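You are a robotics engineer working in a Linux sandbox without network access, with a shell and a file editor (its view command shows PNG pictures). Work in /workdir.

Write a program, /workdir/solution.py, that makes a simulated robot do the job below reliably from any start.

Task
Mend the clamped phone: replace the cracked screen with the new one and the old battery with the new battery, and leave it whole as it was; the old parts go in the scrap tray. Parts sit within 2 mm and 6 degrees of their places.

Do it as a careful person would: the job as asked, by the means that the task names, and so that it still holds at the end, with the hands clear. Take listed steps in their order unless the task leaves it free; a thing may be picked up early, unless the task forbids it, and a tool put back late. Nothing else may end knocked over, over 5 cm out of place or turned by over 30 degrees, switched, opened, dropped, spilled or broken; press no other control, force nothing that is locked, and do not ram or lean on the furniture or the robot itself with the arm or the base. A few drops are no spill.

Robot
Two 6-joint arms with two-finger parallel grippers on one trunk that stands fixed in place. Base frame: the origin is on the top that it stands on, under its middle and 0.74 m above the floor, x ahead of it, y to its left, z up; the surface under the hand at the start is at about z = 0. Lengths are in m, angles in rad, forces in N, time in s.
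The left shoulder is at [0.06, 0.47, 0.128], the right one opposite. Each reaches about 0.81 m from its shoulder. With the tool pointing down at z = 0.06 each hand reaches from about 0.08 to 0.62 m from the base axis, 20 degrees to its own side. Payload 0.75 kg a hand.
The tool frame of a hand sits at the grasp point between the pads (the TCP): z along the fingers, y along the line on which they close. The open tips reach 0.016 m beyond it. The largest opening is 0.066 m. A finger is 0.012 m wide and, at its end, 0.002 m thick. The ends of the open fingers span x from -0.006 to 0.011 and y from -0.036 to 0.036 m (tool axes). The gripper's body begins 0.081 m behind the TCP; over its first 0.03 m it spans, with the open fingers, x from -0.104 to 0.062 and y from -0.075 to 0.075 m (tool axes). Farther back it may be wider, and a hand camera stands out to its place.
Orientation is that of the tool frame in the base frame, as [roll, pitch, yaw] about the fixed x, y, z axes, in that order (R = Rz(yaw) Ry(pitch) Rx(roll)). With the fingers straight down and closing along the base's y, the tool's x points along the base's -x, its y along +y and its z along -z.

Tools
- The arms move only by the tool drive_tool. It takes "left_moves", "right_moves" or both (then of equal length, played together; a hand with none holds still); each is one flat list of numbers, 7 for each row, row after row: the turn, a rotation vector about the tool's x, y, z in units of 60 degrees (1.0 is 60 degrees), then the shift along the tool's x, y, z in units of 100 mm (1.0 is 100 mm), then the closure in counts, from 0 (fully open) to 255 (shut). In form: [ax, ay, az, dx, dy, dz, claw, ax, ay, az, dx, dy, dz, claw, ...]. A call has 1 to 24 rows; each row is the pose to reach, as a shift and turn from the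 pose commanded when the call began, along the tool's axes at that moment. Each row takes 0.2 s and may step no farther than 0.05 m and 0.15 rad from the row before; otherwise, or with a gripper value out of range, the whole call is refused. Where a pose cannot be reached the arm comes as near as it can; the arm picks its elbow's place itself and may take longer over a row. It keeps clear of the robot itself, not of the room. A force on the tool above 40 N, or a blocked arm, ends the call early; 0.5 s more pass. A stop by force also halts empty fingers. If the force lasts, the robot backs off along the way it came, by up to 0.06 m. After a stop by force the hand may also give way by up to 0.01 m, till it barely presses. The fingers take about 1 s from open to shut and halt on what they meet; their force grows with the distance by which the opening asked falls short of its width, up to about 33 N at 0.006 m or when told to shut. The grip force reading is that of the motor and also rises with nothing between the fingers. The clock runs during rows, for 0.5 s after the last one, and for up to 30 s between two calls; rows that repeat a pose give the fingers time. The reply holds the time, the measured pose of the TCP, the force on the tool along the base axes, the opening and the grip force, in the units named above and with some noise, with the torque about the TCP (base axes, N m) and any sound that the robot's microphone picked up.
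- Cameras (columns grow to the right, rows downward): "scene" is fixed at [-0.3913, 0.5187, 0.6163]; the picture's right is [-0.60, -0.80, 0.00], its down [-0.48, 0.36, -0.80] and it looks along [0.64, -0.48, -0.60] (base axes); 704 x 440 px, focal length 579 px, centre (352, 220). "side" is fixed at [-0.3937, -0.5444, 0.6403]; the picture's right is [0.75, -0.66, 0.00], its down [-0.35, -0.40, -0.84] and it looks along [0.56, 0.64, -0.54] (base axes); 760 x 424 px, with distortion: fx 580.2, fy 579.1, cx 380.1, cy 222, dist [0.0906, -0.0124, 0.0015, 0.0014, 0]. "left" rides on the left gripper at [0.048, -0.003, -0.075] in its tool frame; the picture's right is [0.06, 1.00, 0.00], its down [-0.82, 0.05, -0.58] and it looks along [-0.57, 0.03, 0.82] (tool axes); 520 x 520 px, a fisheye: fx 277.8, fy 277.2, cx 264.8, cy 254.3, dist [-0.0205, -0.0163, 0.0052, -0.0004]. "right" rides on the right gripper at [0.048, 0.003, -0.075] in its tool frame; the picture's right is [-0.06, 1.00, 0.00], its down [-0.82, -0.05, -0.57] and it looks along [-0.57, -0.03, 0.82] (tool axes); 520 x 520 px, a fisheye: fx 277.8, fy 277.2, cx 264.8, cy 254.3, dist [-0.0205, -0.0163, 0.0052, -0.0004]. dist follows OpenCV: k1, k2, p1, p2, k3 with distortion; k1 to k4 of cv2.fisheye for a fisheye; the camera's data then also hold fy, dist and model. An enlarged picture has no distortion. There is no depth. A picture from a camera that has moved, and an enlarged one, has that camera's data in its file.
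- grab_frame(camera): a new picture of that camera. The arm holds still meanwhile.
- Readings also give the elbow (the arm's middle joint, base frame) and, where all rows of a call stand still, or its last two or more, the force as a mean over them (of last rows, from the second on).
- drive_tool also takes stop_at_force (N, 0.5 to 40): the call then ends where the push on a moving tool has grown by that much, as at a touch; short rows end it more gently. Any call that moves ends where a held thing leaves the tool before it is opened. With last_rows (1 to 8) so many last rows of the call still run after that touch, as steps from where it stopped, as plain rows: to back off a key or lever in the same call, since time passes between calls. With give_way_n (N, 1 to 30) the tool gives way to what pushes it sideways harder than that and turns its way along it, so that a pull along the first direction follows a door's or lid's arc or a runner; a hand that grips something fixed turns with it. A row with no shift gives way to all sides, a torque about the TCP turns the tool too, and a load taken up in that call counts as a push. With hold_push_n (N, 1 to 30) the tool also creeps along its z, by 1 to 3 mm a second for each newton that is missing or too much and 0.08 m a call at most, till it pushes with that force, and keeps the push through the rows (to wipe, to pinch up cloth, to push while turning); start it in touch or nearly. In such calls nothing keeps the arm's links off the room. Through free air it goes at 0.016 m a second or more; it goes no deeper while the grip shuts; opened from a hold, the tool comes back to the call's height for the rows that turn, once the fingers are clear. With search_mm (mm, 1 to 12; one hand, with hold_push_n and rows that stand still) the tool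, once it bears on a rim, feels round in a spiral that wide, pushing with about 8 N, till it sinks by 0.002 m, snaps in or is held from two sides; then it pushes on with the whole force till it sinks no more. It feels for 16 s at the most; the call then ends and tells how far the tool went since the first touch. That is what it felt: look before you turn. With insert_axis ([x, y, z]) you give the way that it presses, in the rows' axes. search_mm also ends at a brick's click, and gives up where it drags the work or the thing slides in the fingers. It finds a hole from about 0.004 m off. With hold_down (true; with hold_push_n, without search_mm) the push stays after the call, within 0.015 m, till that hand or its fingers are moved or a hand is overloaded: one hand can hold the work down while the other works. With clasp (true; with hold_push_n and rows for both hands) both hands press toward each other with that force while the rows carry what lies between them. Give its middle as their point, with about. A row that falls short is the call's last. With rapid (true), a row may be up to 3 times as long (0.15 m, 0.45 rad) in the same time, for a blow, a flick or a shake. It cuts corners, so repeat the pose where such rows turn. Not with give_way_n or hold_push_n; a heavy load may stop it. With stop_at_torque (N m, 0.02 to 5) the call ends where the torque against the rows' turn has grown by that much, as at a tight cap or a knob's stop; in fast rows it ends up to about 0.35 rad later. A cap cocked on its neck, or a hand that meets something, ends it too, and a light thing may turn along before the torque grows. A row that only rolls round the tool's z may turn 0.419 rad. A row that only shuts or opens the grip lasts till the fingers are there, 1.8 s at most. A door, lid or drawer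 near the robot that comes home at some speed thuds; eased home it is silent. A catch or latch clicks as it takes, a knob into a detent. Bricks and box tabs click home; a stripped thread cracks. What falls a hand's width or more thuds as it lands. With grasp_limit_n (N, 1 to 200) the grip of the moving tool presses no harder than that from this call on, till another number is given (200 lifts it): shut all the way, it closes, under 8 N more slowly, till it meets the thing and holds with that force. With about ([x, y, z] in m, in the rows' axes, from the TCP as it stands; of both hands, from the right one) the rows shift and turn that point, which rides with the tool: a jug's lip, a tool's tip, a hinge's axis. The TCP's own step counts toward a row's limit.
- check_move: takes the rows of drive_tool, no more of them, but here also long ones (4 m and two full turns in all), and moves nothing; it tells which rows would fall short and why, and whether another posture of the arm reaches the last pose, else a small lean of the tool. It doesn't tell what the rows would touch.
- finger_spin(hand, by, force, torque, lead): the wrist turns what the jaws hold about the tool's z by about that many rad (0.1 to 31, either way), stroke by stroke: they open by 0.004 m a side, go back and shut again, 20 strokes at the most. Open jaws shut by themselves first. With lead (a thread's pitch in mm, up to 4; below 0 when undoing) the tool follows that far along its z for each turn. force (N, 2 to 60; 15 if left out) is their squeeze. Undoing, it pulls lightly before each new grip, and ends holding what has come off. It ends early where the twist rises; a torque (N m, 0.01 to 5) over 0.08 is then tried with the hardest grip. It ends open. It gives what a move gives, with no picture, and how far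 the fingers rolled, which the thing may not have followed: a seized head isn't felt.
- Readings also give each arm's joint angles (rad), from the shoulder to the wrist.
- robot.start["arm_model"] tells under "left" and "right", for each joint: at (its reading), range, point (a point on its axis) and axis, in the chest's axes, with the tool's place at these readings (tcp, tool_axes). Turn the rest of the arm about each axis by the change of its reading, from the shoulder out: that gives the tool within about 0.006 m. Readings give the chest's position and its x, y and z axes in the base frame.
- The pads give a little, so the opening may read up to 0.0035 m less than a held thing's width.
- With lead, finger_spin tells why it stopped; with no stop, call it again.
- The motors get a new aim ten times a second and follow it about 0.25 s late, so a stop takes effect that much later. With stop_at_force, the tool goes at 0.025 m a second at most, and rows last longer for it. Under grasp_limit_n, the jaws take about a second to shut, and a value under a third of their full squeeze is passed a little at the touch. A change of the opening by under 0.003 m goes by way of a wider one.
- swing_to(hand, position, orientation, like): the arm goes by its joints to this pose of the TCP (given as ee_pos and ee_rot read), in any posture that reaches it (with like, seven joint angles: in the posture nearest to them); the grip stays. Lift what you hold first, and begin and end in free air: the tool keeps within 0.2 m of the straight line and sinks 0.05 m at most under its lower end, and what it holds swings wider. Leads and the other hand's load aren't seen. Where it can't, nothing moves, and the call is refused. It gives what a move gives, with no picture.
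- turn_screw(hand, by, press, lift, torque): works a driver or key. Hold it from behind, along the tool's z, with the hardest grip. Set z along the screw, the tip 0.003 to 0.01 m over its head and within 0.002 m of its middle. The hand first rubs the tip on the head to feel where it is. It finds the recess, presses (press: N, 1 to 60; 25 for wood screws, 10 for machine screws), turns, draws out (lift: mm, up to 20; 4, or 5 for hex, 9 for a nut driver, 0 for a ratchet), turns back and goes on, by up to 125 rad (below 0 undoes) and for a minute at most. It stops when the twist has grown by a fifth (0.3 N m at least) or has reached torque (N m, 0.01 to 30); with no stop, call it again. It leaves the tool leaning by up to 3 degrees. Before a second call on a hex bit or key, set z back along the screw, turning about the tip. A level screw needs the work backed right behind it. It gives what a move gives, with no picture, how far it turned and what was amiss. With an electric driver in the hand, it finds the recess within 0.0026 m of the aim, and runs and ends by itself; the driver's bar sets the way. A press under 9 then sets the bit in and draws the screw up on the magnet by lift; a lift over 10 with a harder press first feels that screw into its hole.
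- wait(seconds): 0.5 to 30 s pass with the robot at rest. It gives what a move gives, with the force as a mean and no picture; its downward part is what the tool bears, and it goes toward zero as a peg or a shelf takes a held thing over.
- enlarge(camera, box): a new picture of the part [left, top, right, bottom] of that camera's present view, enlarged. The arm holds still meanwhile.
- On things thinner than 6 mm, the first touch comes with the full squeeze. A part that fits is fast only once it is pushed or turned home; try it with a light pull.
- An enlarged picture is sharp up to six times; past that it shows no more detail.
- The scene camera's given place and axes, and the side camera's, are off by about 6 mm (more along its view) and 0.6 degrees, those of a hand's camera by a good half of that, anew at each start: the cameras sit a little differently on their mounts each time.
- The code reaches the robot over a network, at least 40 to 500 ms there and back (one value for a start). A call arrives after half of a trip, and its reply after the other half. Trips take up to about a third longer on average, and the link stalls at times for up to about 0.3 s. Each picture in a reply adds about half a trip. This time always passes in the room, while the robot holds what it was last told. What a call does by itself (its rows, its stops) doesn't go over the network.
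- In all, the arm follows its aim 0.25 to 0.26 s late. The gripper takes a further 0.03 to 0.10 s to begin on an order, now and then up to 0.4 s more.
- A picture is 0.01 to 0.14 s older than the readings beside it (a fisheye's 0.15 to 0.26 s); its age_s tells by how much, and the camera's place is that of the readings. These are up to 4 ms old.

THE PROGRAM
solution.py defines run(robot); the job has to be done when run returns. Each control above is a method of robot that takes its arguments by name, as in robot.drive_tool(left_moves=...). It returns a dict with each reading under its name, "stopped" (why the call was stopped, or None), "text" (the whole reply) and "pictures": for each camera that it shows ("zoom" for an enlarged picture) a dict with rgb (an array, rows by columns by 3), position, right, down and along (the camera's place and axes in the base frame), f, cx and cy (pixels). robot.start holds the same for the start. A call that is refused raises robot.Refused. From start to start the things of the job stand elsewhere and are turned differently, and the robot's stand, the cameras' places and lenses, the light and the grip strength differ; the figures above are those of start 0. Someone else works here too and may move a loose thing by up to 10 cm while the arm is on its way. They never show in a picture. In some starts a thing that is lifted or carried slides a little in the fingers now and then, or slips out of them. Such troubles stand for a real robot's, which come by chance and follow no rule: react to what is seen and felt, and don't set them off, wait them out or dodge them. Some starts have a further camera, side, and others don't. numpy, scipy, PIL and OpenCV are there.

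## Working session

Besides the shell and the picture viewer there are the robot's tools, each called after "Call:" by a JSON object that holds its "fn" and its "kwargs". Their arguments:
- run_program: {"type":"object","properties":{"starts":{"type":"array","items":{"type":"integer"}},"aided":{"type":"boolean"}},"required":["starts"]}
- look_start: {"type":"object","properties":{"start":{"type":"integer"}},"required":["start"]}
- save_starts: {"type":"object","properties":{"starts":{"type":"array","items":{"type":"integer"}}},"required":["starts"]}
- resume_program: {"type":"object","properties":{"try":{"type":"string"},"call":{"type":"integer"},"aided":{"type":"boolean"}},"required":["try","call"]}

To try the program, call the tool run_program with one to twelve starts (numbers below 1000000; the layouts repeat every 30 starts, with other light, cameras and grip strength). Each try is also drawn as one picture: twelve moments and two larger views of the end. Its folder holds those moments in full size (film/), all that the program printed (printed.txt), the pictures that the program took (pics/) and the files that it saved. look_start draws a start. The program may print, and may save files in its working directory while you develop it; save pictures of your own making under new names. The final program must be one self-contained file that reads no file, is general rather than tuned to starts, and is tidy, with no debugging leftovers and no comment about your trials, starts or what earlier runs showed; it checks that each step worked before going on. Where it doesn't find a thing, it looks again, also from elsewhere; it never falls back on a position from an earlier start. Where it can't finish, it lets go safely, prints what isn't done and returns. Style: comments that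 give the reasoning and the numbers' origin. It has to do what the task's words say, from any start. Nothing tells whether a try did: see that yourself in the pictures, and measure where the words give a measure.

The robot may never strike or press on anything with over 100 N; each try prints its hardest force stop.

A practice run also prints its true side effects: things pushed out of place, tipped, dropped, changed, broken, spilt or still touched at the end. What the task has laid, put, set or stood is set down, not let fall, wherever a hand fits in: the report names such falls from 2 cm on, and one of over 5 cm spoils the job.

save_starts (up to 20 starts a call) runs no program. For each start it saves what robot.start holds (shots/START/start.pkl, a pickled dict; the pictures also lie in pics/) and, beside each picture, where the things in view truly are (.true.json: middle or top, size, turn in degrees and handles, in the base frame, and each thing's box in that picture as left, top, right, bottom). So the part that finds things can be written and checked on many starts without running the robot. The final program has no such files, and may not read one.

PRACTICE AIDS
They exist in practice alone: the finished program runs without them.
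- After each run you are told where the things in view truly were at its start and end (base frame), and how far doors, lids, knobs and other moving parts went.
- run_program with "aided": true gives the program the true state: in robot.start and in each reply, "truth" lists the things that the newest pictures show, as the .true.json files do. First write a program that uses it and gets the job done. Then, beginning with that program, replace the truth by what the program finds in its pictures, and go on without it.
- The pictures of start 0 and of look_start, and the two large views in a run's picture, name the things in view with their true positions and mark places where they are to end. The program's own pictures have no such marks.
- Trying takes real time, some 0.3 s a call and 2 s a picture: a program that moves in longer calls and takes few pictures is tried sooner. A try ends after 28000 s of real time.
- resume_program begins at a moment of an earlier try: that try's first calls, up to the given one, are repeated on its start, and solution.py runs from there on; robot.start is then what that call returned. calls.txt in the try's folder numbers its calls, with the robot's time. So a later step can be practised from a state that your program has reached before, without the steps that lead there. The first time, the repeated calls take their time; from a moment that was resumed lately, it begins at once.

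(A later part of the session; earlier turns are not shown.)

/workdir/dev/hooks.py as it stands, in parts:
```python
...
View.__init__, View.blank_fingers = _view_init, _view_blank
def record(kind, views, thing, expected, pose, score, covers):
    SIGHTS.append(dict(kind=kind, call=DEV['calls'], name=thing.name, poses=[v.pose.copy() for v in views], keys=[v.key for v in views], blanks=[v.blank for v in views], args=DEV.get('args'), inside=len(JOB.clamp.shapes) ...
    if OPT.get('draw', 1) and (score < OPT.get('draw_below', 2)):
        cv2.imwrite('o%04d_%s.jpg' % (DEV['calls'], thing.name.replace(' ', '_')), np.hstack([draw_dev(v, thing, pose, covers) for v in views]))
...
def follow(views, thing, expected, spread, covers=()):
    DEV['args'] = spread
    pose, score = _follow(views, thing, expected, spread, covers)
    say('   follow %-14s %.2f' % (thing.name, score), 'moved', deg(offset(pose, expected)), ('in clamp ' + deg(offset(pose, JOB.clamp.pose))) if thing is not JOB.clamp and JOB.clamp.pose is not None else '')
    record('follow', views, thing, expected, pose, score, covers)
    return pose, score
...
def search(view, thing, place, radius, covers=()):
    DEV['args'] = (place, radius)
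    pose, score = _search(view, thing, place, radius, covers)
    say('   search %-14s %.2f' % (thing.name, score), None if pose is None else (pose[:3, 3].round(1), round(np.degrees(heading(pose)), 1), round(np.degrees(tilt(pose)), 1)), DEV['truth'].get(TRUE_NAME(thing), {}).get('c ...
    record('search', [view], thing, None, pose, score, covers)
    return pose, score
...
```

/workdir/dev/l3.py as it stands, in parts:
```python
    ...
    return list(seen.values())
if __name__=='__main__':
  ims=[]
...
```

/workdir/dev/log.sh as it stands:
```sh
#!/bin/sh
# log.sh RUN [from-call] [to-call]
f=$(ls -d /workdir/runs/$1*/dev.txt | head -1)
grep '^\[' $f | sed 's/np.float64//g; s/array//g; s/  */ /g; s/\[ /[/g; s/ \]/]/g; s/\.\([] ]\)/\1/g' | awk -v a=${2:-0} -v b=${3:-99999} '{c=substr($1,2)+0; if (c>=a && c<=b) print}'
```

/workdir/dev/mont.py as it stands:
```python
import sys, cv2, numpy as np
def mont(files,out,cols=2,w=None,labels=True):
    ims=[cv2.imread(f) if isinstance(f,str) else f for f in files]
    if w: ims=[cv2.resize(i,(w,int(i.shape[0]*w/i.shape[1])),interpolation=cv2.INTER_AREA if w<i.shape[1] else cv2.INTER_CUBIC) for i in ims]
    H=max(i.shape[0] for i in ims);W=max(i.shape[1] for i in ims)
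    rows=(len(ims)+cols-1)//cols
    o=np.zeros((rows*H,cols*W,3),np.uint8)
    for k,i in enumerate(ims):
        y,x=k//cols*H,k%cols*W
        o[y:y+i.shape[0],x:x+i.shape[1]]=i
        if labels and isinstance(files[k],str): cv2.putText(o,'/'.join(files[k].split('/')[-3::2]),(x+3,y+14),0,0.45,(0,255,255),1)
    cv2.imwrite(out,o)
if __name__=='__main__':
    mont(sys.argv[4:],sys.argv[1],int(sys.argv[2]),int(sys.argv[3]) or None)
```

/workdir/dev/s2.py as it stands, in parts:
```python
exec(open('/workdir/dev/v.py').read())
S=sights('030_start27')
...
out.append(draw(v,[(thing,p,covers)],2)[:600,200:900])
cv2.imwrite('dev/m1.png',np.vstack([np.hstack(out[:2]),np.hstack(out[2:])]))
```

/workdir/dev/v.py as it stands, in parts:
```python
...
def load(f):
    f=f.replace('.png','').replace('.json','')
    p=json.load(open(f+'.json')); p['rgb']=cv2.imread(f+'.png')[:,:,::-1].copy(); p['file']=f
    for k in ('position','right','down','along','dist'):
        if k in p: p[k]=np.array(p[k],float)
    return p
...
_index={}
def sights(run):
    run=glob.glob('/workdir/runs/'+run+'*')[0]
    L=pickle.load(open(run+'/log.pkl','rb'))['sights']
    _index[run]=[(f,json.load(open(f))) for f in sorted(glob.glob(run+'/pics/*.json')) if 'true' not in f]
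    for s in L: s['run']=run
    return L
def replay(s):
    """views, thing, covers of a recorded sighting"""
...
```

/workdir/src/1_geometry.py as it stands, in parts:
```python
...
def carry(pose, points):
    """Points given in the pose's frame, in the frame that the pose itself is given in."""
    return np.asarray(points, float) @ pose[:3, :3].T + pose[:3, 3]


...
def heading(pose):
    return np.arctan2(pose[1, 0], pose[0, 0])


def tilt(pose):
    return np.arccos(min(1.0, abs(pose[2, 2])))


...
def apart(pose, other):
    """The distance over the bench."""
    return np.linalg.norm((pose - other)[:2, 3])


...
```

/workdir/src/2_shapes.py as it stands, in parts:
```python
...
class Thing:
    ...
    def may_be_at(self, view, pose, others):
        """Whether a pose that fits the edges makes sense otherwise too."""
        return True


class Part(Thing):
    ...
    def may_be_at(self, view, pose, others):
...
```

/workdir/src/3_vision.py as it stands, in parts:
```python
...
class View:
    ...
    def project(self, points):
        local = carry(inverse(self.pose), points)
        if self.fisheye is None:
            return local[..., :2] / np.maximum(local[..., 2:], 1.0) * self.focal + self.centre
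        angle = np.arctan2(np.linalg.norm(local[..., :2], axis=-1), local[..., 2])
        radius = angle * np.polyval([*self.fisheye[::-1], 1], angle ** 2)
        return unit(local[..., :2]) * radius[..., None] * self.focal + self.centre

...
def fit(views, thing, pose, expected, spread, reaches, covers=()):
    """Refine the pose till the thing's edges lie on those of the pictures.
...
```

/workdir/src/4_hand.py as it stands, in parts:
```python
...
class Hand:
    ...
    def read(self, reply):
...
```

```bash
cd /workdir; for d in runs/032*; do echo "== $d"; grep -h 'FORCED\|FELL\|TROUBLE\|STEP\| grasp\|search' $d/dev.txt | sed 's/np.float64//g; s/array//g; s/  */ /g' | awk '/FORCED/{p=1} /STEP/{split($0,a,"STEP"); if (a[2]!=last) {p=0}; last=a[2]} p && /FELL|TROUBLE/ && !/left the fingers/' | cut -c1-140; done
```

```text
== runs/032_start0
[102 160.5] FELL cracked screen [ -2. -133. 26.] -89.0 1
[209 320.4] FELL coil plate [-44. 1. 14.] -90.0 34
[251 379.2] !!!! TROUBLE the fingertips are -0.5 mm down the sides of the coil plate
== runs/032_start1
[ 95 159.7] FELL cracked screen [ 6. -143. 27.] -90.0 1
[207 345.4] FELL coil plate [-50. -43. 6.] -87.0 10
[267 442.7] FELL bracket [ 0. 35. 26.] -90.0 0
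[364 599.1] FELL old battery [ 32. -183. 21.] -90.0 12
[479 797.0] FELL new battery [15. 57. 29.] -92.0 5
[598 965.4] FELL bracket [-15. 44. 27.] -88.0 5
== runs/032_start14
[ 97 167.9] FELL cracked screen [ 3. -165. 25.] -90.0 16
[200 335.5] FELL coil plate [-59. -67. 10.] -84.0 2
[273 448.6] FELL bracket [-57. -35. 13.] -87.0 14
[288 479.0] !!!! TROUBLE the bracket is not where it was
[394 652.9] FELL old battery [ 22. -118. 17.] -102.0 14
[496 815.4] FELL new battery [ -9. 135. 8.] -79.0 2
== runs/032_start2
[ 96 140.1] FELL cracked screen [ -1. -91. 23.] -90.0 17
[112 175.8] !!!! TROUBLE the cracked screen is not where it was
[230 334.5] FELL coil plate [ 0. -11. 26.] -90.0 0
[351 488.7] FELL bracket [-44. -9. 7.] -86.0 159
[373 533.9] !!!! TROUBLE the bracket is not where it was
[469 714.6] FELL old battery [ 11. -49. 28.] -88.0 8
[585 887.1] FELL new battery [46. 95. 7.] -84.0 18
== runs/032_start27
[ 94 151.6] FELL cracked screen [ -1. -93. 28.] -90.0 1
[211 325.9] FELL coil plate [-38. 13. 20.] -78.0 23
[326 501.7] FELL bracket [-53. 55. 6.] -90.0 14
[386 592.5] FELL old battery [ 36. -109. 8.] -135.0 8
[499 752.3] FELL new battery [ -4. 127. 10.] -85.0 2
== runs/032_start3
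[ 84 125.8] FELL cracked screen [ -9. -86. 23.] -93.0 16
[194 280.2] FELL coil plate [-27. 42. 26.] -98.0 13
[308 440.7] FELL bracket [-35. 19. 14.] -89.0 58
[366 528.3] !!!! TROUBLE the fingertips are -2.5 mm down the sides of the bracket
== runs/032_start6
[115 184.8] FELL cracked screen [ -1. -114. 27.] -90.0 0
[223 340.7] FELL coil plate [-1. -9. 26.] -90.0 0
[332 493.7] FELL bracket [-14. 22. 27.] -83.0 3
[368 541.4] !!!! TROUBLE the bracket is not where it was
[487 719.3] FELL old battery [ 36. -92. 9.] -125.0 0
== runs/032_start7
[ 92 162.7] FELL cracked screen [ 5. -153. 27.] -90.0 1
[205 360.9] FELL coil plate [ -7. -16. 26.] -90.0 5
[328 564.5] FELL bracket [ 0. 35. 26.] -90.0 0
[435 742.8] FELL old battery [ 30. -114. 16.] -90.0 13
[537 909.6] FELL new battery [ -4. 186. 10.] -145.0 12
[672 1119.1] FELL bracket [-61. 76. 2.] -90.0 0
```

```bash
cd /workdir; cat > dev/f1.py <<'E'
exec(open('/workdir/dev/v.py').read())
def falls(pattern):
    out=[]
    for run in sorted(glob.glob('/workdir/runs/'+pattern+'*')):
        S=pickle.load(open(run+'/log.pkl','rb'))['sights']
        _index[run]=[(f,json.load(open(f))) for f in sorted(glob.glob(run+'/pics/*.json')) if 'true' not in f]
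        group=[]
        for s in S:
            s['run']=run
            if s['kind']=='extra':
                group.append(s)
                if len(group)==5: out.append(group); group=[]
    return out
def true_centre(s):
    clamp=dict(s['covers'])['clamp']; p=clamp[:3,3]
    ph=np.array([193+50*round((p[0]-193)/50),10+50*round((p[1]-10)/50),0])
    return carry(clamp,1000*np.array(s['truth']['centre'])-ph), np.radians(s['truth']['yaw']+90)+heading(clamp), s['truth']['tilt']
if __name__=='__main__' and sys.argv[0].endswith('f1.py'):
    tiles=[]
    for k,g in enumerate(falls(sys.argv[1])):
        s=dict(g[-1],truth=g[-1]['truth']); c,yaw,t=true_centre(s)
        views,thing,covers=replay(g[0]); v=views[0]
        u=v.project(c); r=95 if 'screen' not in s['name'] else 150
        im=(255*v.light[:,:,::-1]**(0.7/2.2)).astype(np.uint8)
        im=cv2.getRectSubPix(im,(2*r,int(1.3*r)),tuple(map(float,u))); im=cv2.resize(im,(300,195),interpolation=cv2.INTER_CUBIC)
        cv2.putText(im,'%d s%s t%d'%(k,s['run'].split('start')[1],t),(3,14),0,.5,(0,255,255),1); tiles.append(im)
    while len(tiles)%5: tiles.append(tiles[0]*0)
    cv2.imwrite('dev/m1.png',np.vstack([np.hstack(tiles[i:i+5]) for i in range(0,len(tiles),5)]))
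E
python3 dev/f1.py 032
```

```text
(no output)
```

View /workdir/dev/m1.png

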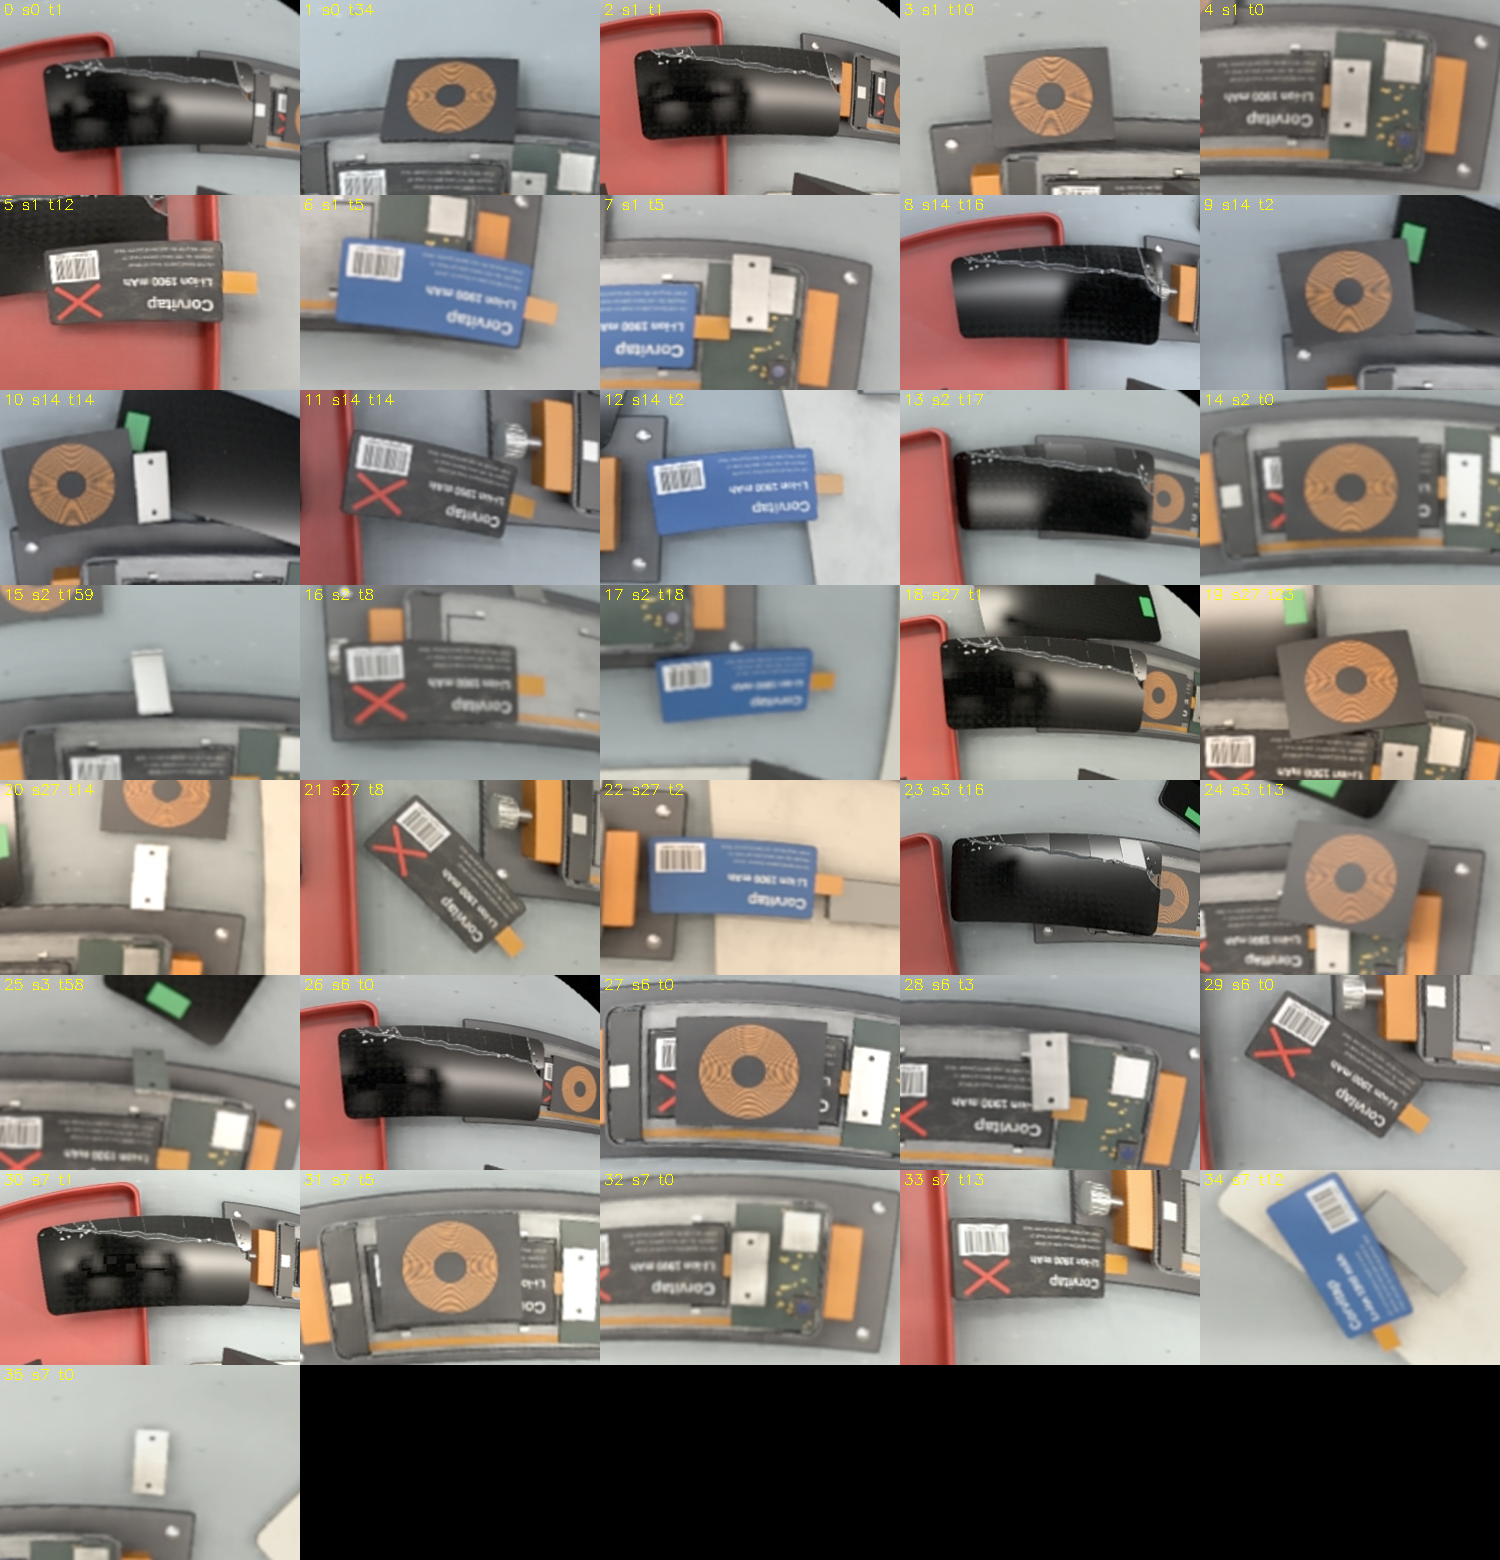

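```bash
cd /workdir; for a in "27 499 570" "7 672 700" "14 273 290" "14 560 590" "2 351 400" "6 332 400" "2 96 135"; do set -- $a; echo "=== $a"; dev/log.sh 032_start$1/ $2 $3 2>/dev/null | head -0; grep '^\[' runs/032_start$1/dev.txt | sed 's/np.float64//g; s/array//g; s/  */ /g; s/\[ /[/g; s/ \]/]/g; s/\.\([] ]\)/\1/g' | awk -v a=$2 -v b=$3 '{c=substr($1,2)+0; if (c>=a && c<=b) print}' | grep -v 'glide\|errors\|follow clamp\|open \|step' | cut -c1-150; done
```

```text
=== 27 499 570
[499 752.3] FELL new battery [-4 127 10] -85.0 2
[502 755.8] search new battery 0.82 (([189.7, 184.3, 12.2]), (3.8), (0.8)) [0.189, 0.187, 0.01]
[502 755.8] search new battery 0.82 (([189.7, 184.3, 12.2]), (3.8), (0.7)) [0.189, 0.187, 0.01]
[502 755.8] search new battery 0.82 (([189.8, 184.1, 11.6]), (4.0), (1.2)) [0.189, 0.187, 0.01]
[505 763.5] search new battery 0.92 (([190 , 184.3, 10.7]), (3.3), (3.5)) [0.189, 0.187, 0.01]
[505 763.5] search new battery 0.91 (([190 , 184.3, 10.7]), (3.4), (3.2)) [0.189, 0.187, 0.01]
[505 763.5] search new battery 0.92 (([190 , 184.3, 10.7]), (3.3), (3.5)) [0.189, 0.187, 0.01]
[505 763.5] off_seat 133.60
[505 763.5] grasp new battery left along 0 way 1 depth 4.0
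[514 779.8] follow new battery 0.91 moved [1.95 0.04 1.5] [3.2 3.1 1.2] in clamp [-1.77 120.89 12.28] [1.2 0.2 4.8]
[514 779.8] grasp new battery left along 0 way 1 depth 4.0
[518 784.1] follow new battery 0.93 moved [0.37 0.06 0.36] [-0.2 0.3 -0] in clamp [-1.4 120.98 12.64] [1 0.5 4.8]
[520 788.2] settle left 2 [-0.76 -0.02 -0.15] [0 -0.2 -0.2]
[523 789.4] follow new battery 0.93 moved [-0.14 0.01 0.02] [0.1 0.1 0.1] in clamp [-1.55 120.98 12.66] [1 0.6 4.9]
[524 791.8] touch left 1 [-0.11 -0.02 -0.08] [0 0 -0.1]
[527 793.0] follow new battery 0.92 moved [0.13 0.22 0.07] [-0.1 -0 -0] in clamp [-1.43 121.21 12.73] [0.9 0.6 4.9]
[534 802.3] follow new battery 0.87 moved [-0.18 -0.04 0.26] [-0.1 0.1 0.1] in clamp [-1.84 121.33 47.75] [0.7 0.8 5]
[534 802.3] hold [0.09 0.38 3.95] [-0.2 0.1 0.1]
[539 808.2] follow new battery 0.84 moved [-0.04 -0.02 0.16] [-0.7 0.5 -0.2] in clamp [-4.63 -11.1 44.01] [-0.1 -0.4 0.2]
[539 808.2] hold [0.05 0.36 4.11] [-0.9 0.6 -0.1]
[540 811.0] settle left 1 [-0.43 -1.14 0.67] [0.1 -0.1 -0.1]
[543 812.2] follow new battery 0.89 moved [-0.08 0.12 -0.36] [0.3 -0.1 -0.1] in clamp [-1.02 -11.44 30.14] [0.3 -0 0.1]
[543 812.2] hold [-0.04 0.47 3.76] [-0.6 0.5 -0.2]
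[545 816.3] settle left 2 [-0.08 -0.45 0.07] [0 0 -0]
[549 818.6] follow new battery 0.77 moved [-0.03 -0.03 -0.13] [-0.2 -0 -0.1] in clamp [-0.42 -11.64 28.1] [-0.3 -0.1 -0.1]
[549 818.6] hold [-0.07 0.44 3.63] [-0.8 0.4 -0.3]
[553 826.1] settle left 4 [-0.38 0.21 -0.23] [-0.1 -0 0.1]
[556 827.3] follow new battery 0.86 moved [0.09 -0.02 0.14] [0.3 -0.2 0.1] in clamp [0.39 -11.28 28.45] [0.3 -0.3 0]
[556 827.3] hold [0.01 0.42 3.77] [-0.5 0.2 -0.2]
[558 831.5] push 3 tip [0.32 -11.64 20.82] [[0.9, -3.1, 8.0] 32.599999999999994
[565 839.4] follow new battery 0.92 moved [-0.06 0.18 0.15] [0.2 0.2 0.1] in clamp [0.25 -11.06 24.75] [-0.1 0 -0.2]
[565 839.4] off_seat 0.48
[565 839.4] ==== STEP 7 put back the bracket
[565 839.4] grasp bracket left along 0 way 1 depth -9.0
[570 845.0] follow bracket 0.90 moved [-1.02 -0.97 -2.98] [-1 -3 -3.9] in clamp [-53.92 53.83 4.86] [-1 -3.3 -4.3]
[570 845.0] grasp bracket left along 0 way 1 depth -11.4
[570 845.0] CRASH Traceback (most recent call last):
[570 845.0] END cpu 76
=== 7 672 700
[672 1119.1] FELL bracket [-61 76 2] -90.0 0
[677 1126.2] search bracket 1.00 (([180.3, 82.8, 1.3]), (0.3), (0.3)) [0.182, 0.086, 0.002]
[677 1126.2] search bracket 1.00 (([180.3, 82.8, 2]), (0.3), (0.4)) [0.182, 0.086, 0.002]
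[677 1126.2] search bracket 0.53 (([245.6, 20.7, 31.3]), (73.5), (0.3)) [0.182, 0.086, 0.002]
[677 1126.2] grasp bracket left along 0 way 1 depth -0.5
[684 1142.8] follow bracket 0.99 moved [-0.16 -0.14 1.55] [1.4 -0.3 0.2] in clamp [-61.32 76.08 2.87] [1.1 -0.3 0.4]
[684 1142.8] grasp bracket left along 0 way 1 depth -0.4
[684 1142.8] CRASH Traceback (most recent call last):
[684 1142.8] END cpu 67
=== 14 273 290
[273 448.6] FELL bracket [-57 -35 13] -87.0 14
[276 452.8] search bracket 0.45 (([238.6, -70.2, 17.6]), (2.8), (40.2)) [0.236, -0.075, 0.013]
[276 452.8] search bracket 1.00 (([238.9, -72 , 15.1]), (3.0), (0.3)) [0.236, -0.075, 0.013]
[276 452.8] search bracket 0.61 (([285.3, -59.8, 26.2]), (116.2), (0.3)) [0.236, -0.075, 0.013]
[281 465.3] grasp bracket right along 0 way -1 depth 3.6
[288 479.0] follow bracket 0.37 moved [-0.3 -0.17 -0.86] [-1.2 -1.3 -0.2] in clamp [-57.57 -34.91 14.21] [-1.4 -1.4 2.7]
[288 479.0] !!!! TROUBLE the bracket is not where it was
=== 14 560 590
[565 927.0] follow bracket 0.45 moved [-0.42 -0.7 -0.09] [-0.6 -0.7 -0.2] in clamp [-57.57 -35.08 14.83] [-0.6 -0.8 3]
[565 927.0] !!!! TROUBLE the bracket is not where it was
[569 933.8] ==== STEP 7 put back the bracket
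[576 946.6] search bracket 0.68 (([238.8, -71.3, 15.3]), (2.8), (39.8)) [0.236, -0.075, 0.013]
[576 946.6] search bracket 1.00 (([238.9, -71.6, 13.9]), (2.6), (0.1)) [0.236, -0.075, 0.013]
[576 946.6] search bracket 1.00 (([238.8, -71.6, 17.1]), (2.5), (0.1)) [0.236, -0.075, 0.013]
[576 946.6] grasp bracket right along 0 way -1 depth 4.0
[583 963.8] follow bracket 0.49 moved [-0.42 -0.75 0.97] [-0.1 -0.4 0.6] in clamp [-57.66 -35.1 14.91] [-0.1 -0.5 3.1]
[583 963.8] !!!! TROUBLE the bracket is not where it was
[587 970.2] ==== STEP 7 put back the bracket
=== 2 351 400
[351 488.7] FELL bracket [-44 -9 7] -86.0 159
[354 492.1] search bracket 0.00 None [0.149, -0.049, 0.007]
[354 492.1] search bracket 0.00 None [0.149, -0.049, 0.007]
[354 492.1] search bracket 0.56 (([208.6, -70.3, 26.9]), (55.1), (0.3)) [0.149, -0.049, 0.007]
[357 500.4] search bracket 0.28 (([211.3, -32.3, 28.2]), (98.9), (26.3)) [0.149, -0.049, 0.007]
[357 500.4] search bracket 0.00 None [0.149, -0.049, 0.007]
[357 500.4] search bracket 0.74 (([186.9, -70 , 32.9]), (2.3), (1.5)) [0.149, -0.049, 0.007]
[361 510.3] search bracket 0.41 (([179.7, 28.8, 26.6]), (47.1), (15.4)) [0.149, -0.049, 0.007]
[361 510.3] search bracket 0.37 (([188.3, 25.7, 29.3]), (54.7), (13.6)) [0.149, -0.049, 0.007]
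[361 510.3] search bracket 0.68 (([193.2, -84.4, 25.6]), (31.1), (0.2)) [0.149, -0.049, 0.007]
[366 521.3] grasp bracket right along 0 way -1 depth 4.0
[373 533.9] follow bracket 0.20 moved [2.72 -5.01 0.53] [0.6 1.1 -3.1] in clamp [0.81 -33.94 33.53] [0.6 -0.4 -0.1]
[373 533.9] !!!! TROUBLE the bracket is not where it was
[377 538.4] ==== STEP 4 take out the bracket
[382 547.6] search bracket 0.40 (([194.9, 16.2, 27.8]), (152.1), (11.4)) [0.149, -0.049, 0.007]
[382 547.6] search bracket 0.47 (([191.9, 14.7, 30.9]), (152.0), (10.2)) [0.149, -0.049, 0.007]
[382 547.6] search bracket 0.54 (([195.9, -30.6, 29.7]), (73.9), (0.3)) [0.149, -0.049, 0.007]
[386 556.9] search bracket 0.51 (([203.4, -124.8, 20.8]), (172.2), (40.5)) [0.149, -0.049, 0.007]
[386 556.9] search bracket 0.45 (([203.2, -126.4, 20.3]), (168.0), (40.2)) [0.149, -0.049, 0.007]
[386 556.9] search bracket 0.60 (([203.3, -124.2, 24.3]), (-170.6), (59.7)) [0.149, -0.049, 0.007]
[390 567.4] search bracket 0.46 (([200.3, -115.3, 28.8]), (35.0), (9.2)) [0.149, -0.049, 0.007]
[390 567.4] search bracket 0.51 (([177.4, 26.2, 29.8]), (138.8), (14.5)) [0.149, -0.049, 0.007]
[390 567.4] search bracket 0.64 (([190.9, -73.8, 33.9]), (2.5), (0.7)) [0.149, -0.049, 0.007]
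[395 579.0] search bracket 0.20 (([190.1, -112.9, 30.2]), (124.8), (7.9)) [0.149, -0.049, 0.007]
[398 587.1] search bracket 0.62 (([538.9, -65.8, 8.5]), (96.9), (1.0)) [0.149, -0.049, 0.007]
=== 6 332 400
[332 493.7] FELL bracket [-14 22 27] -83.0 3
[335 497.4] search bracket 0.40 (([240.3, -11.4, 30.5]), (122.4), (9.3)) [0.229, 0.082, 0.027]
[335 497.4] search bracket 0.52 (([256 , 4.3, 32.9]), (34.9), (8.8)) [0.229, 0.082, 0.027]
[335 497.4] search bracket 1.00 (([227.5, 80.7, 27.6]), (7.6), (1.0)) [0.229, 0.082, 0.027]
[339 506.1] grasp bracket left along 0 way 1 depth 4.0
[346 518.6] follow bracket 1.00 moved [-0.11 -0.1 0.72] [1.9 -1.9 -0.2] in clamp [-14.41 21.83 28.35] [1.4 -2.5 7.5]
[346 518.6] grasp bracket left along 0 way 1 depth 4.0
[350 522.4] follow bracket 1.00 moved [-0.09 0.13 0.14] [0 -0.4 0.2] in clamp [-14.51 21.94 28.49] [1.5 -3 7.7]
[351 524.8] settle left 1 [-0.18 -0.14 -0.01] [0.1 0 -0.1]
[354 525.9] follow bracket 0.99 moved [-0.03 -0.07 -0.1] [-0.3 -0.2 0.1] in clamp [-14.53 21.87 28.39] [1.2 -3.2 7.8]
[355 528.4] touch left 1 [-0.98 0.72 -0.06] [0.1 -0.2 -0.3]
[358 529.5] follow bracket 0.98 moved [-0.51 0.05 0.01] [-0.3 -0.1 -0] in clamp [-15.03 21.85 28.38] [0.8 -3.3 7.8]
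[364 536.9] follow bracket 0.64 moved [-1.07 0.78 3.68] [-0.8 -0.1 0.4] in clamp [-16.75 22.92 51.94] [0.1 -3.5 8.3]
[364 536.9] hold [0.35 2.05 7.35] [-1 -0.5 0.3]
[368 541.4] follow bracket 0.20 moved [0.39 1.33 2.97] [-0.3 -0.1 -0] in clamp [-97.45 -58.29 51.91] [-0.2 -0.1 0.1]
[368 541.4] !!!! TROUBLE the bracket is not where it was
[376 554.4] ==== STEP 4 take out the bracket
[382 564.8] search bracket 0.37 (([243.8, -12 , 30.2]), (71.7), (9.2)) [0.226, 0.081, 0.027]
[382 564.8] search bracket 0.35 (([232.4, -12.6, 27.8]), (120.1), (9.7)) [0.226, 0.081, 0.027]
[382 564.8] search bracket 1.00 (([225.2, 79.7, 26.9]), (8.2), (0.2)) [0.226, 0.081, 0.027]
[385 573.2] grasp bracket left along 0 way 1 depth 4.0
[392 585.9] follow bracket 1.00 moved [-0.13 -0.11 1.29] [1.1 -2.3 -0.1] in clamp [-16.69 20.73 28.17] [1.2 -2.4 8.1]
[392 585.9] grasp bracket left along 0 way 1 depth 4.0
[396 589.7] follow bracket 1.00 moved [0.07 0.11 0.34] [-0 -0.4 0.1] in clamp [-16.65 20.85 28.51] [1.2 -2.8 8.3]
[398 594.0] settle left 2 [1.09 -0.19 0.9] [0.1 0.3 0]
=== 2 96 135
[96 140.1] FELL cracked screen [-1 -91 23] -90.0 17
[99 143.3] search cracked screen 0.74 (([186.5, -132.5, 29]), (-1.4), (9.8)) [0.192, -0.131, 0.023]
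[99 143.3] search cracked screen 0.42 (([182.6, -41.8, 22.5]), (-4.7), (2.6)) [0.192, -0.131, 0.023]
[99 143.3] search cracked screen 0.74 (([186.5, -132.5, 29]), (-1.4), (9.8)) [0.192, -0.131, 0.023]
[102 150.4] search cracked screen 0.73 (([187.8, -131.6, 24.4]), (179.0), (4.1)) [0.192, -0.131, 0.023]
[102 150.4] search cracked screen 0.75 (([187.9, -130.5, 22.5]), (178.8), (1.0)) [0.192, -0.131, 0.023]
[102 150.4] search cracked screen 0.75 (([187.9, -130.8, 23]), (178.8), (1.8)) [0.192, -0.131, 0.023]
[105 159.1] search cracked screen 0.39 (([195.8, -160.7, 20.7]), (173.1), (4.0)) [0.192, -0.131, 0.023]
[105 159.1] search cracked screen 0.67 (([199.8, -129 , 23.4]), (172.7), (3.9)) [0.192, -0.131, 0.023]
[105 159.1] search cracked screen 0.86 (([187.5, -127.9, 36.5]), (0.4), (1.7)) [0.192, -0.131, 0.023]
[105 159.1] grasp cracked screen right along 0 way -1 depth 4.2
[112 175.8] follow cracked screen 0.40 moved [-1.07 -1.6 -1.5] [1.3 -0.5 -0.5] in clamp [-1.88 -88.51 34.95] [3 -0.5 0.6]
[112 175.8] !!!! TROUBLE the cracked screen is not where it was
[116 179.9] ==== STEP 1 scrap the cracked screen
[121 189.1] search cracked screen 0.73 (([187.7, -132.3, 29.1]), (0.2), (8.8)) [0.192, -0.131, 0.023]
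[121 189.1] search cracked screen 0.90 (([187.4, -131.8, 24.8]), (-0.5), (14.4)) [0.192, -0.131, 0.023]
[121 189.1] search cracked screen 0.73 (([187.7, -132.4, 29.1]), (-179.8), (8.8)) [0.192, -0.131, 0.023]
[121 189.1] grasp cracked screen right along 0 way -1 depth 4.2
[128 204.5] follow cracked screen 0.57 moved [1.01 1.78 -2.25] [2 0.1 0] in clamp [0.15 -88.63 23.04] [16.4 -0.5 0.3]
[128 204.5] grasp cracked screen right along 0 way -1 depth 4.2
[132 208.9] follow cracked screen 0.71 moved [-0.88 -2.54 3.44] [0 -0.1 0] in clamp [-0.74 -92.04 25.61] [16.5 -0.6 0.3]
[134 212.4] settle right 2 [0.68 -0.11 -0.56] [0.1 0.1 -0.1]
```

```bash
cd /workdir; ls runs/032_start14/o0* runs/032_start6/o0* runs/032_start0/o0* | tr '\n' ' '; python3 dev/mont.py dev/m1.png 2 1000 runs/032_start14/o0288_bracket.jpg runs/032_start14/o0583_bracket.jpg runs/032_start6/o0364_bracket.jpg runs/032_start6/o0368_bracket.jpg; cat dev/mont.py
```

```text
runs/032_start0/o0034_new_screen.jpg runs/032_start0/o0037_new_screen.jpg runs/032_start0/o0041_new_screen.jpg runs/032_start0/o0105_cracked_screen.jpg runs/032_start0/o0185_coil_plate.jpg runs/032_start14/o0276_bracket.jpg runs/032_start14/o0288_bracket.jpg runs/032_start14/o0298_bracket.jpg runs/032_start14/o0332_old_battery.jpg runs/032_start14/o0565_bracket.jpg runs/032_start14/o0576_bracket.jpg runs/032_start14/o0583_bracket.jpg runs/032_start14/o0600_bracket.jpg runs/032_start14/o0620_bracket.jpg runs/032_start14/o0629_bracket.jpg runs/032_start14/o0636_bracket.jpg runs/032_start14/o0645_bracket.jpg runs/032_start14/o0652_bracket.jpg runs/032_start14/o0662_bracket.jpg runs/032_start14/o0669_bracket.jpg runs/032_start14/o0687_bracket.jpg runs/032_start6/o0038_new_screen.jpg runs/032_start6/o0041_new_screen.jpg runs/032_start6/o0044_new_screen.jpg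 runs/032_start6/o0137_cracked_screen.jpg runs/032_start6/o0141_cracked_screen.jpg runs/032_start6/o0198_coil_plate.jpg runs/032_start6/o0226_coil_plate.jpg runs/032_start6/o0335_bracket.jpg runs/032_start6/o0364_bracket.jpg runs/032_start6/o0368_bracket.jpg runs/032_start6/o0382_bracket.jpg import sys, cv2, numpy as np
def mont(files,out,cols=2,w=None,labels=True):
    ims=[cv2.imread(f) if isinstance(f,str) else f for f in files]
    if w: ims=[cv2.resize(i,(w,int(i.shape[0]*w/i.shape[1])),interpolation=cv2.INTER_AREA if w<i.shape[1] else cv2.INTER_CUBIC) for i in ims]
    H=max(i.shape[0] for i in ims);W=max(i.shape[1] for i in ims)
    rows=(len(ims)+cols-1)//cols
    o=np.zeros((rows*H,cols*W,3),np.uint8)
    for k,i in enumerate(ims):
        y,x=k//cols*H,k%cols*W
        o[y:y+i.shape[0],x:x+i.shape[1]]=i
        if labels and isinstance(files[k],str): cv2.putText(o,'/'.join(files[k].split('/')[-3::2]),(x+3,y+14),0,0.45,(0,255,255),1)
    cv2.imwrite(out,o)
if __name__=='__main__':
    mont(sys.argv[4:],sys.argv[1],int(sys.argv[2]),int(sys.argv[3]) or None)
```

View /workdir/dev/m1.png

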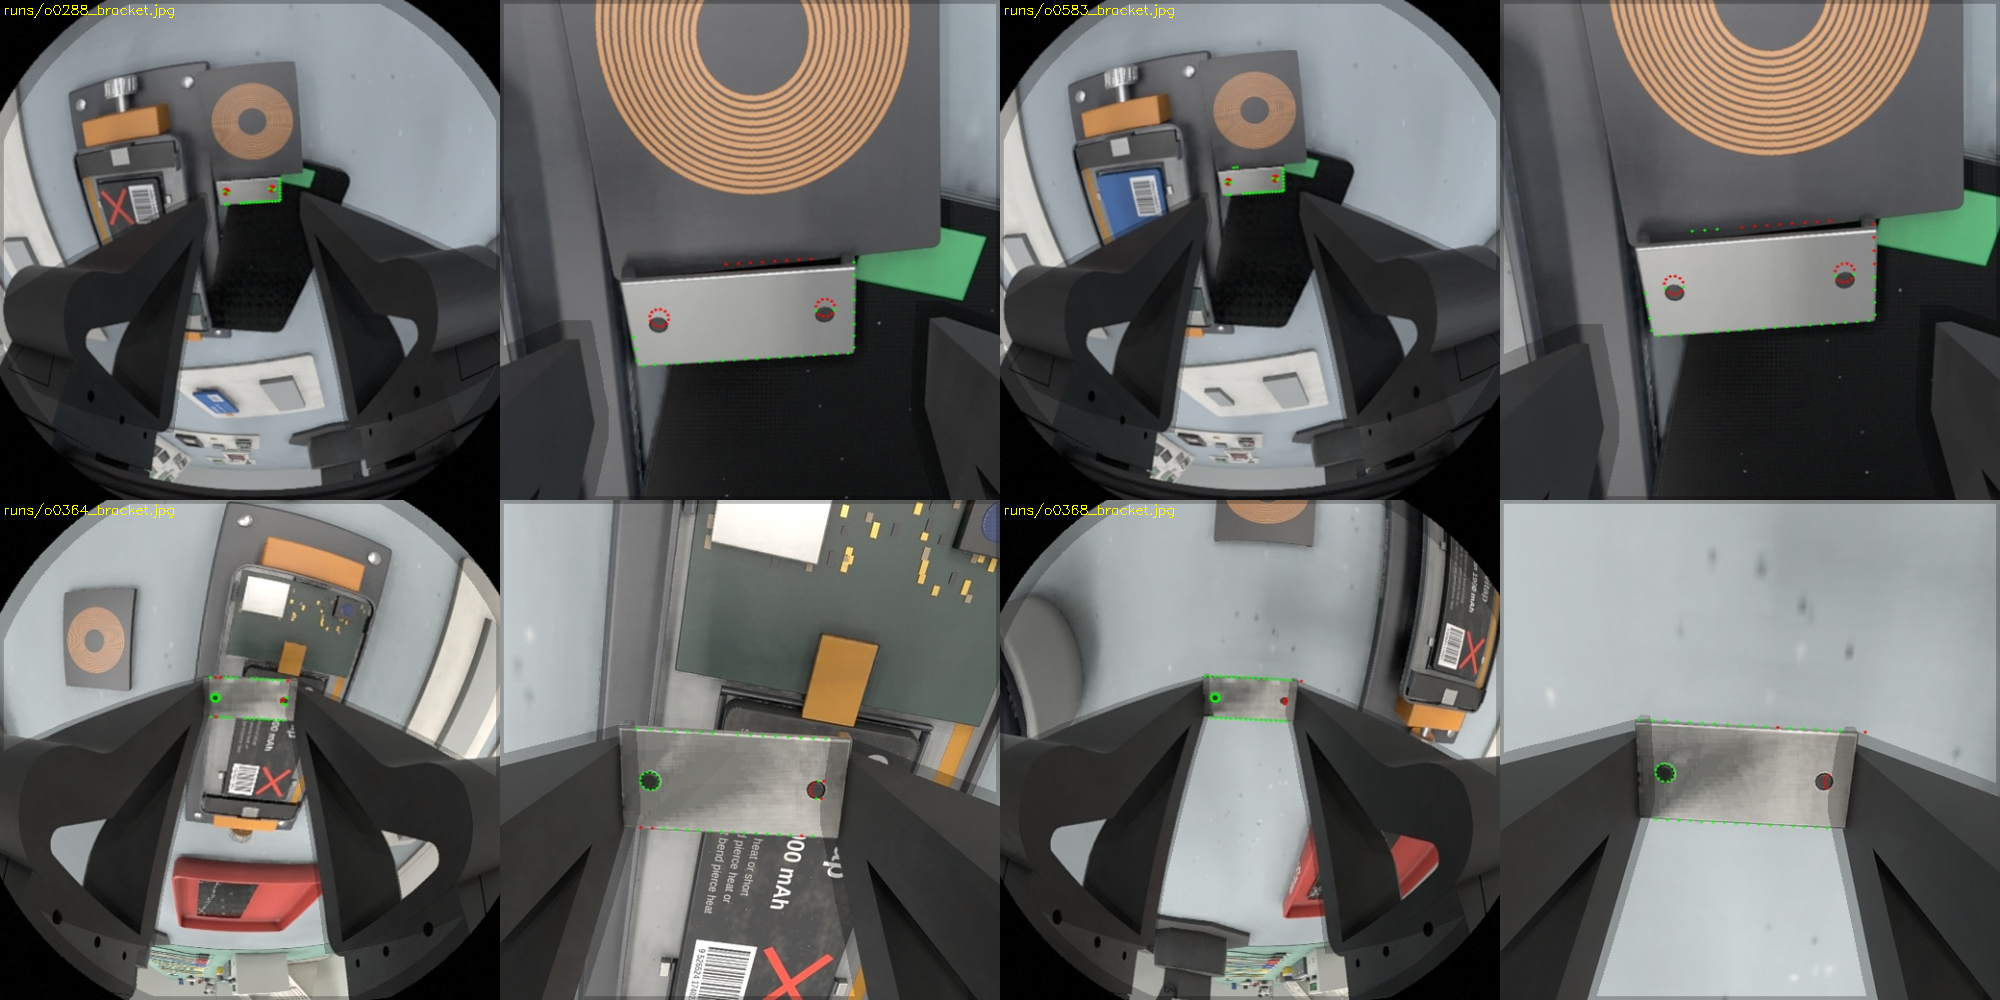

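```bash
cd /workdir; cat > dev/f2.py <<'E'
exec(open('/workdir/dev/f1.py').read())
G=falls(sys.argv[1]); out=[]
for k,g in enumerate(G):
    rec=[]
    for s in g:
        views,thing,covers=replay(s); last=s['expected'][:2,3]
        rec.append([search(views[0],thing,np.r_[last,z],130,covers) for z in (thing.top,17,28)])
    out.append(rec)
pickle.dump(out,open('/workdir/dev/falls_%s.pkl'%sys.argv[1],'wb'))
E
cat > dev/f3.py <<'E'
exec(open('/workdir/dev/f1.py').read())
G=falls(sys.argv[1]); C=pickle.load(open('/workdir/dev/falls_%s.pkl'%sys.argv[1],'rb'))
pick=eval(sys.argv[2])
def err(thing,pose,g):
    if pose is None: return 'none'
    c,yaw,t=true_centre(g[-1]); mid=carry(pose,(0,6.4 if 'battery' in thing.name else 0,-thing.thickness/2))
    dy=np.degrees(heading(pose)-yaw); dy=(dy+90)%180-90
    return '%-18s y%3.0f t%3.0f/%3.0f'%(np.round(mid-c).astype(int),dy,np.degrees(tilt(pose)),t)
def judge(views,thing,guess,covers):
    pose=fit(views,thing,guess,guess,(8,0.2),(10,7,5,4,3,2),covers)
    return pose,np.mean([follow([v],thing,pose,(0.7,0.005),covers)[1] for v in views])
for k,(g,rec) in enumerate(zip(G,C)):
    R=[replay(g[i]) for i in pick]; views=[r[0][0] for r in R]; thing,covers=R[0][1:]
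    cands=[c for i in pick for c in rec[i] if c[0] is not None]
    single=max(cands,key=score_of); t=time.time()
    res=sorted([judge(views,thing,c[0],covers) for c in cands],key=score_of)[::-1]
    res=[r for r in res if thing.may_be_at(views[0],r[0],covers)] or [(None,0)]
    far=[r[1] for r in res[1:] if apart(r[0],res[0][0])>6]
    print('%2d %-8s single %.2f %s | joint %.2f %s | next %.2f %.1fs'%(k,thing.name[:8],single[1],err(thing,single[0],g),res[0][1],err(thing,res[0][0],g),max(far+[0]),time.time()-t),flush=True)
E
time python3 dev/f2.py 032; python3 dev/f3.py 032 0,1,2
```

```text
Still running in the background as job /tmp/bash_jobs.1000/63a18c4f5977 (pid 7216).
```

```bash
cd /tmp/bash_jobs.1000/63a18c4f5977; cat stdout stderr
```

```text
 0 cracked  single 0.92 [1 1 0]            y -0 t  1/  1 | joint 0.80 [2 2 2]            y  0 t  1/  1 | next 0.47 1.7s
 1 coil pla single 0.91 [0 2 3]            y -1 t 33/ 34 | joint 0.92 [ 1  1 -2]         y  0 t 29/ 34 | next 0.00 1.9s
 2 cracked  single 0.97 [-4 -2 -6]         y  0 t  1/  1 | joint 0.65 [-5 -2 -5]         y  0 t  2/  1 | next 0.42 1.5s
 3 coil pla single 0.95 [0 0 1]            y  1 t  4/ 10 | joint 0.87 [ 0  0 -1]         y -0 t 10/ 10 | next 0.00 1.8s
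 4 bracket  single 1.00 [ 0  0 -1]         y  0 t  0/  0 | joint 1.00 [0 0 0]            y  0 t  3/  0 | next 0.52 1.4s
 5 old batt single 0.74 [-1  0  2]         y -0 t 14/ 12 | joint 0.55 [ 0 -1  1]         y -6 t 28/ 12 | next 0.37 1.5s
 6 new batt single 0.95 [0 0 0]            y -0 t  4/  5 | joint 0.94 [0 0 0]            y -0 t  5/  5 | next 0.00 1.5s
 7 bracket  single 1.00 [ 0  1 -3]         y  0 t  9/  5 | joint 0.97 [ 0  0 -1]         y  0 t  5/  5 | next 0.00 1.5s
 8 cracked  single 1.00 [ 0 -1 -1]         y -0 t 15/ 16 | joint 0.85 [ 0 -1 -1]         y  0 t 17/ 16 | next 0.42 1.6s
 9 coil pla single 0.89 [ 0 -1  0]         y -0 t 10/  2 | joint 0.85 [ 0 -1  0]         y -0 t  4/  2 | next 0.00 1.9s
10 bracket  single 1.00 [0 0 0]            y  0 t  0/ 14 | joint 1.00 [0 0 0]            y -0 t 15/ 14 | next 0.48 1.4s
11 old batt single 0.98 [ 0 -2  2]         y -0 t 12/ 14 | joint 0.82 [ 0 -1  0]         y  1 t 15/ 14 | next 0.35 1.8s
12 new batt single 0.96 [-1  2 -3]         y -0 t  4/  2 | joint 0.92 [-1  0 -1]         y -0 t  1/  2 | next 0.00 1.7s
13 cracked  single 0.87 [ -62 -131    5]   y -0 t  0/ 17 | joint 0.75 [0 0 1]            y  2 t 16/ 17 | next 0.47 1.4s
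14 coil pla single 0.93 [ 0  1 -2]         y -0 t  1/  0 | joint 0.90 [ 0  0 -1]         y -0 t  2/  0 | next 0.25 1.8s
15 bracket  single 0.74 [ 42 -21  22]      y -1 t  1/159 | joint 0.58 [ 48 -30  17]      y-37 t  2/159 | next 0.53 1.2s
16 old batt single 0.91 [1 1 0]            y -0 t  6/  8 | joint 0.78 [ 0  0 -2]         y -0 t  5/  8 | next 0.24 1.6s
17 new batt single 0.90 [0 0 1]            y  1 t 19/ 18 | joint 0.87 [0 0 0]            y  1 t 19/ 18 | next 0.00 1.7s
18 cracked  single 0.88 [1 1 1]            y -1 t  1/  1 | joint 0.58 [0 0 1]            y -1 t  1/  1 | next 0.45 1.4s
19 coil pla single 0.83 [ 0 -1  7]         y  1 t 27/ 23 | joint 0.70 [0 0 0]            y  2 t 22/ 23 | next 0.00 1.9s
20 bracket  single 1.00 [0 0 0]            y -0 t  0/ 14 | joint 1.00 [ 0  0 -1]         y -0 t 14/ 14 | next 0.58 1.4s
21 old batt single 0.98 [3 3 4]            y  0 t  4/  8 | joint 0.79 [3 3 1]            y -0 t  5/  8 | next 0.00 1.8s
22 new batt single 0.92 [ 0  0 -2]         y -1 t  3/  2 | joint 0.81 [ 0  0 -1]         y -1 t  4/  2 | next 0.00 1.8s
23 cracked  single 0.86 [ 1  2 -2]         y -2 t 11/ 16 | joint 0.75 [0 0 0]            y -2 t 16/ 16 | next 0.47 1.5s
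24 coil pla single 0.83 [ 1  1 -1]         y  0 t  9/ 13 | joint 0.68 [ 0  0 -1]         y -1 t 14/ 13 | next 0.00 1.9s
25 bracket  single 0.89 [49 -6  8]         y 89 t  1/ 58 | joint 0.41 [ 40 -64  10]      y 30 t 12/ 58 | next 0.35 1.2s
26 cracked  single 0.91 [-1 -1 -1]         y -0 t  0/  0 | joint 0.67 [ 0 -1  1]         y -1 t  3/  0 | next 0.49 1.5s
27 coil pla single 0.91 [0 0 0]            y  0 t  1/  0 | joint 0.86 [0 0 0]            y  1 t  1/  0 | next 0.20 1.8s
28 bracket  single 1.00 [ 0  0 -2]         y  1 t  1/  3 | joint 1.00 [ 0  0 -1]         y  1 t  2/  3 | next 0.46 1.4s
29 old batt single 1.00 [0 0 1]            y  0 t  1/  0 | joint 0.85 [0 0 2]            y  0 t  5/  0 | next 0.57 1.8s
30 cracked  single 0.92 [ 0  0 -1]         y -0 t  2/  1 | joint 0.66 [0 0 3]            y  0 t  6/  1 | next 0.42 1.6s
31 coil pla single 0.92 [ 0  0 -2]         y -0 t  4/  5 | joint 0.87 [ 0  0 -1]         y -0 t  6/  5 | next 0.00 1.8s
32 bracket  single 1.00 [ 1  0 -1]         y -0 t  0/  0 | joint 1.00 [0 0 0]            y  0 t  3/  0 | next 0.50 1.4s
33 old batt single 0.99 [-4 -2 -1]         y  0 t 10/ 13 | joint 0.78 [-3 -1 -3]         y  1 t 10/ 13 | next 0.00 1.7s
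34 new batt single 0.97 [ 0  0 -1]         y -1 t  5/ 12 | joint 0.96 [1 0 1]            y -1 t  7/ 12 | next 0.00 1.5s
35 bracket  single 1.00 [ 0  0 -2]         y  0 t  0/  0 | joint 1.00 [ 0  0 -1]         y  0 t  4/  0 | next 0.42 1.4s

real	13m14.784s
user	12m50.542s
sys	0m18.739s
```

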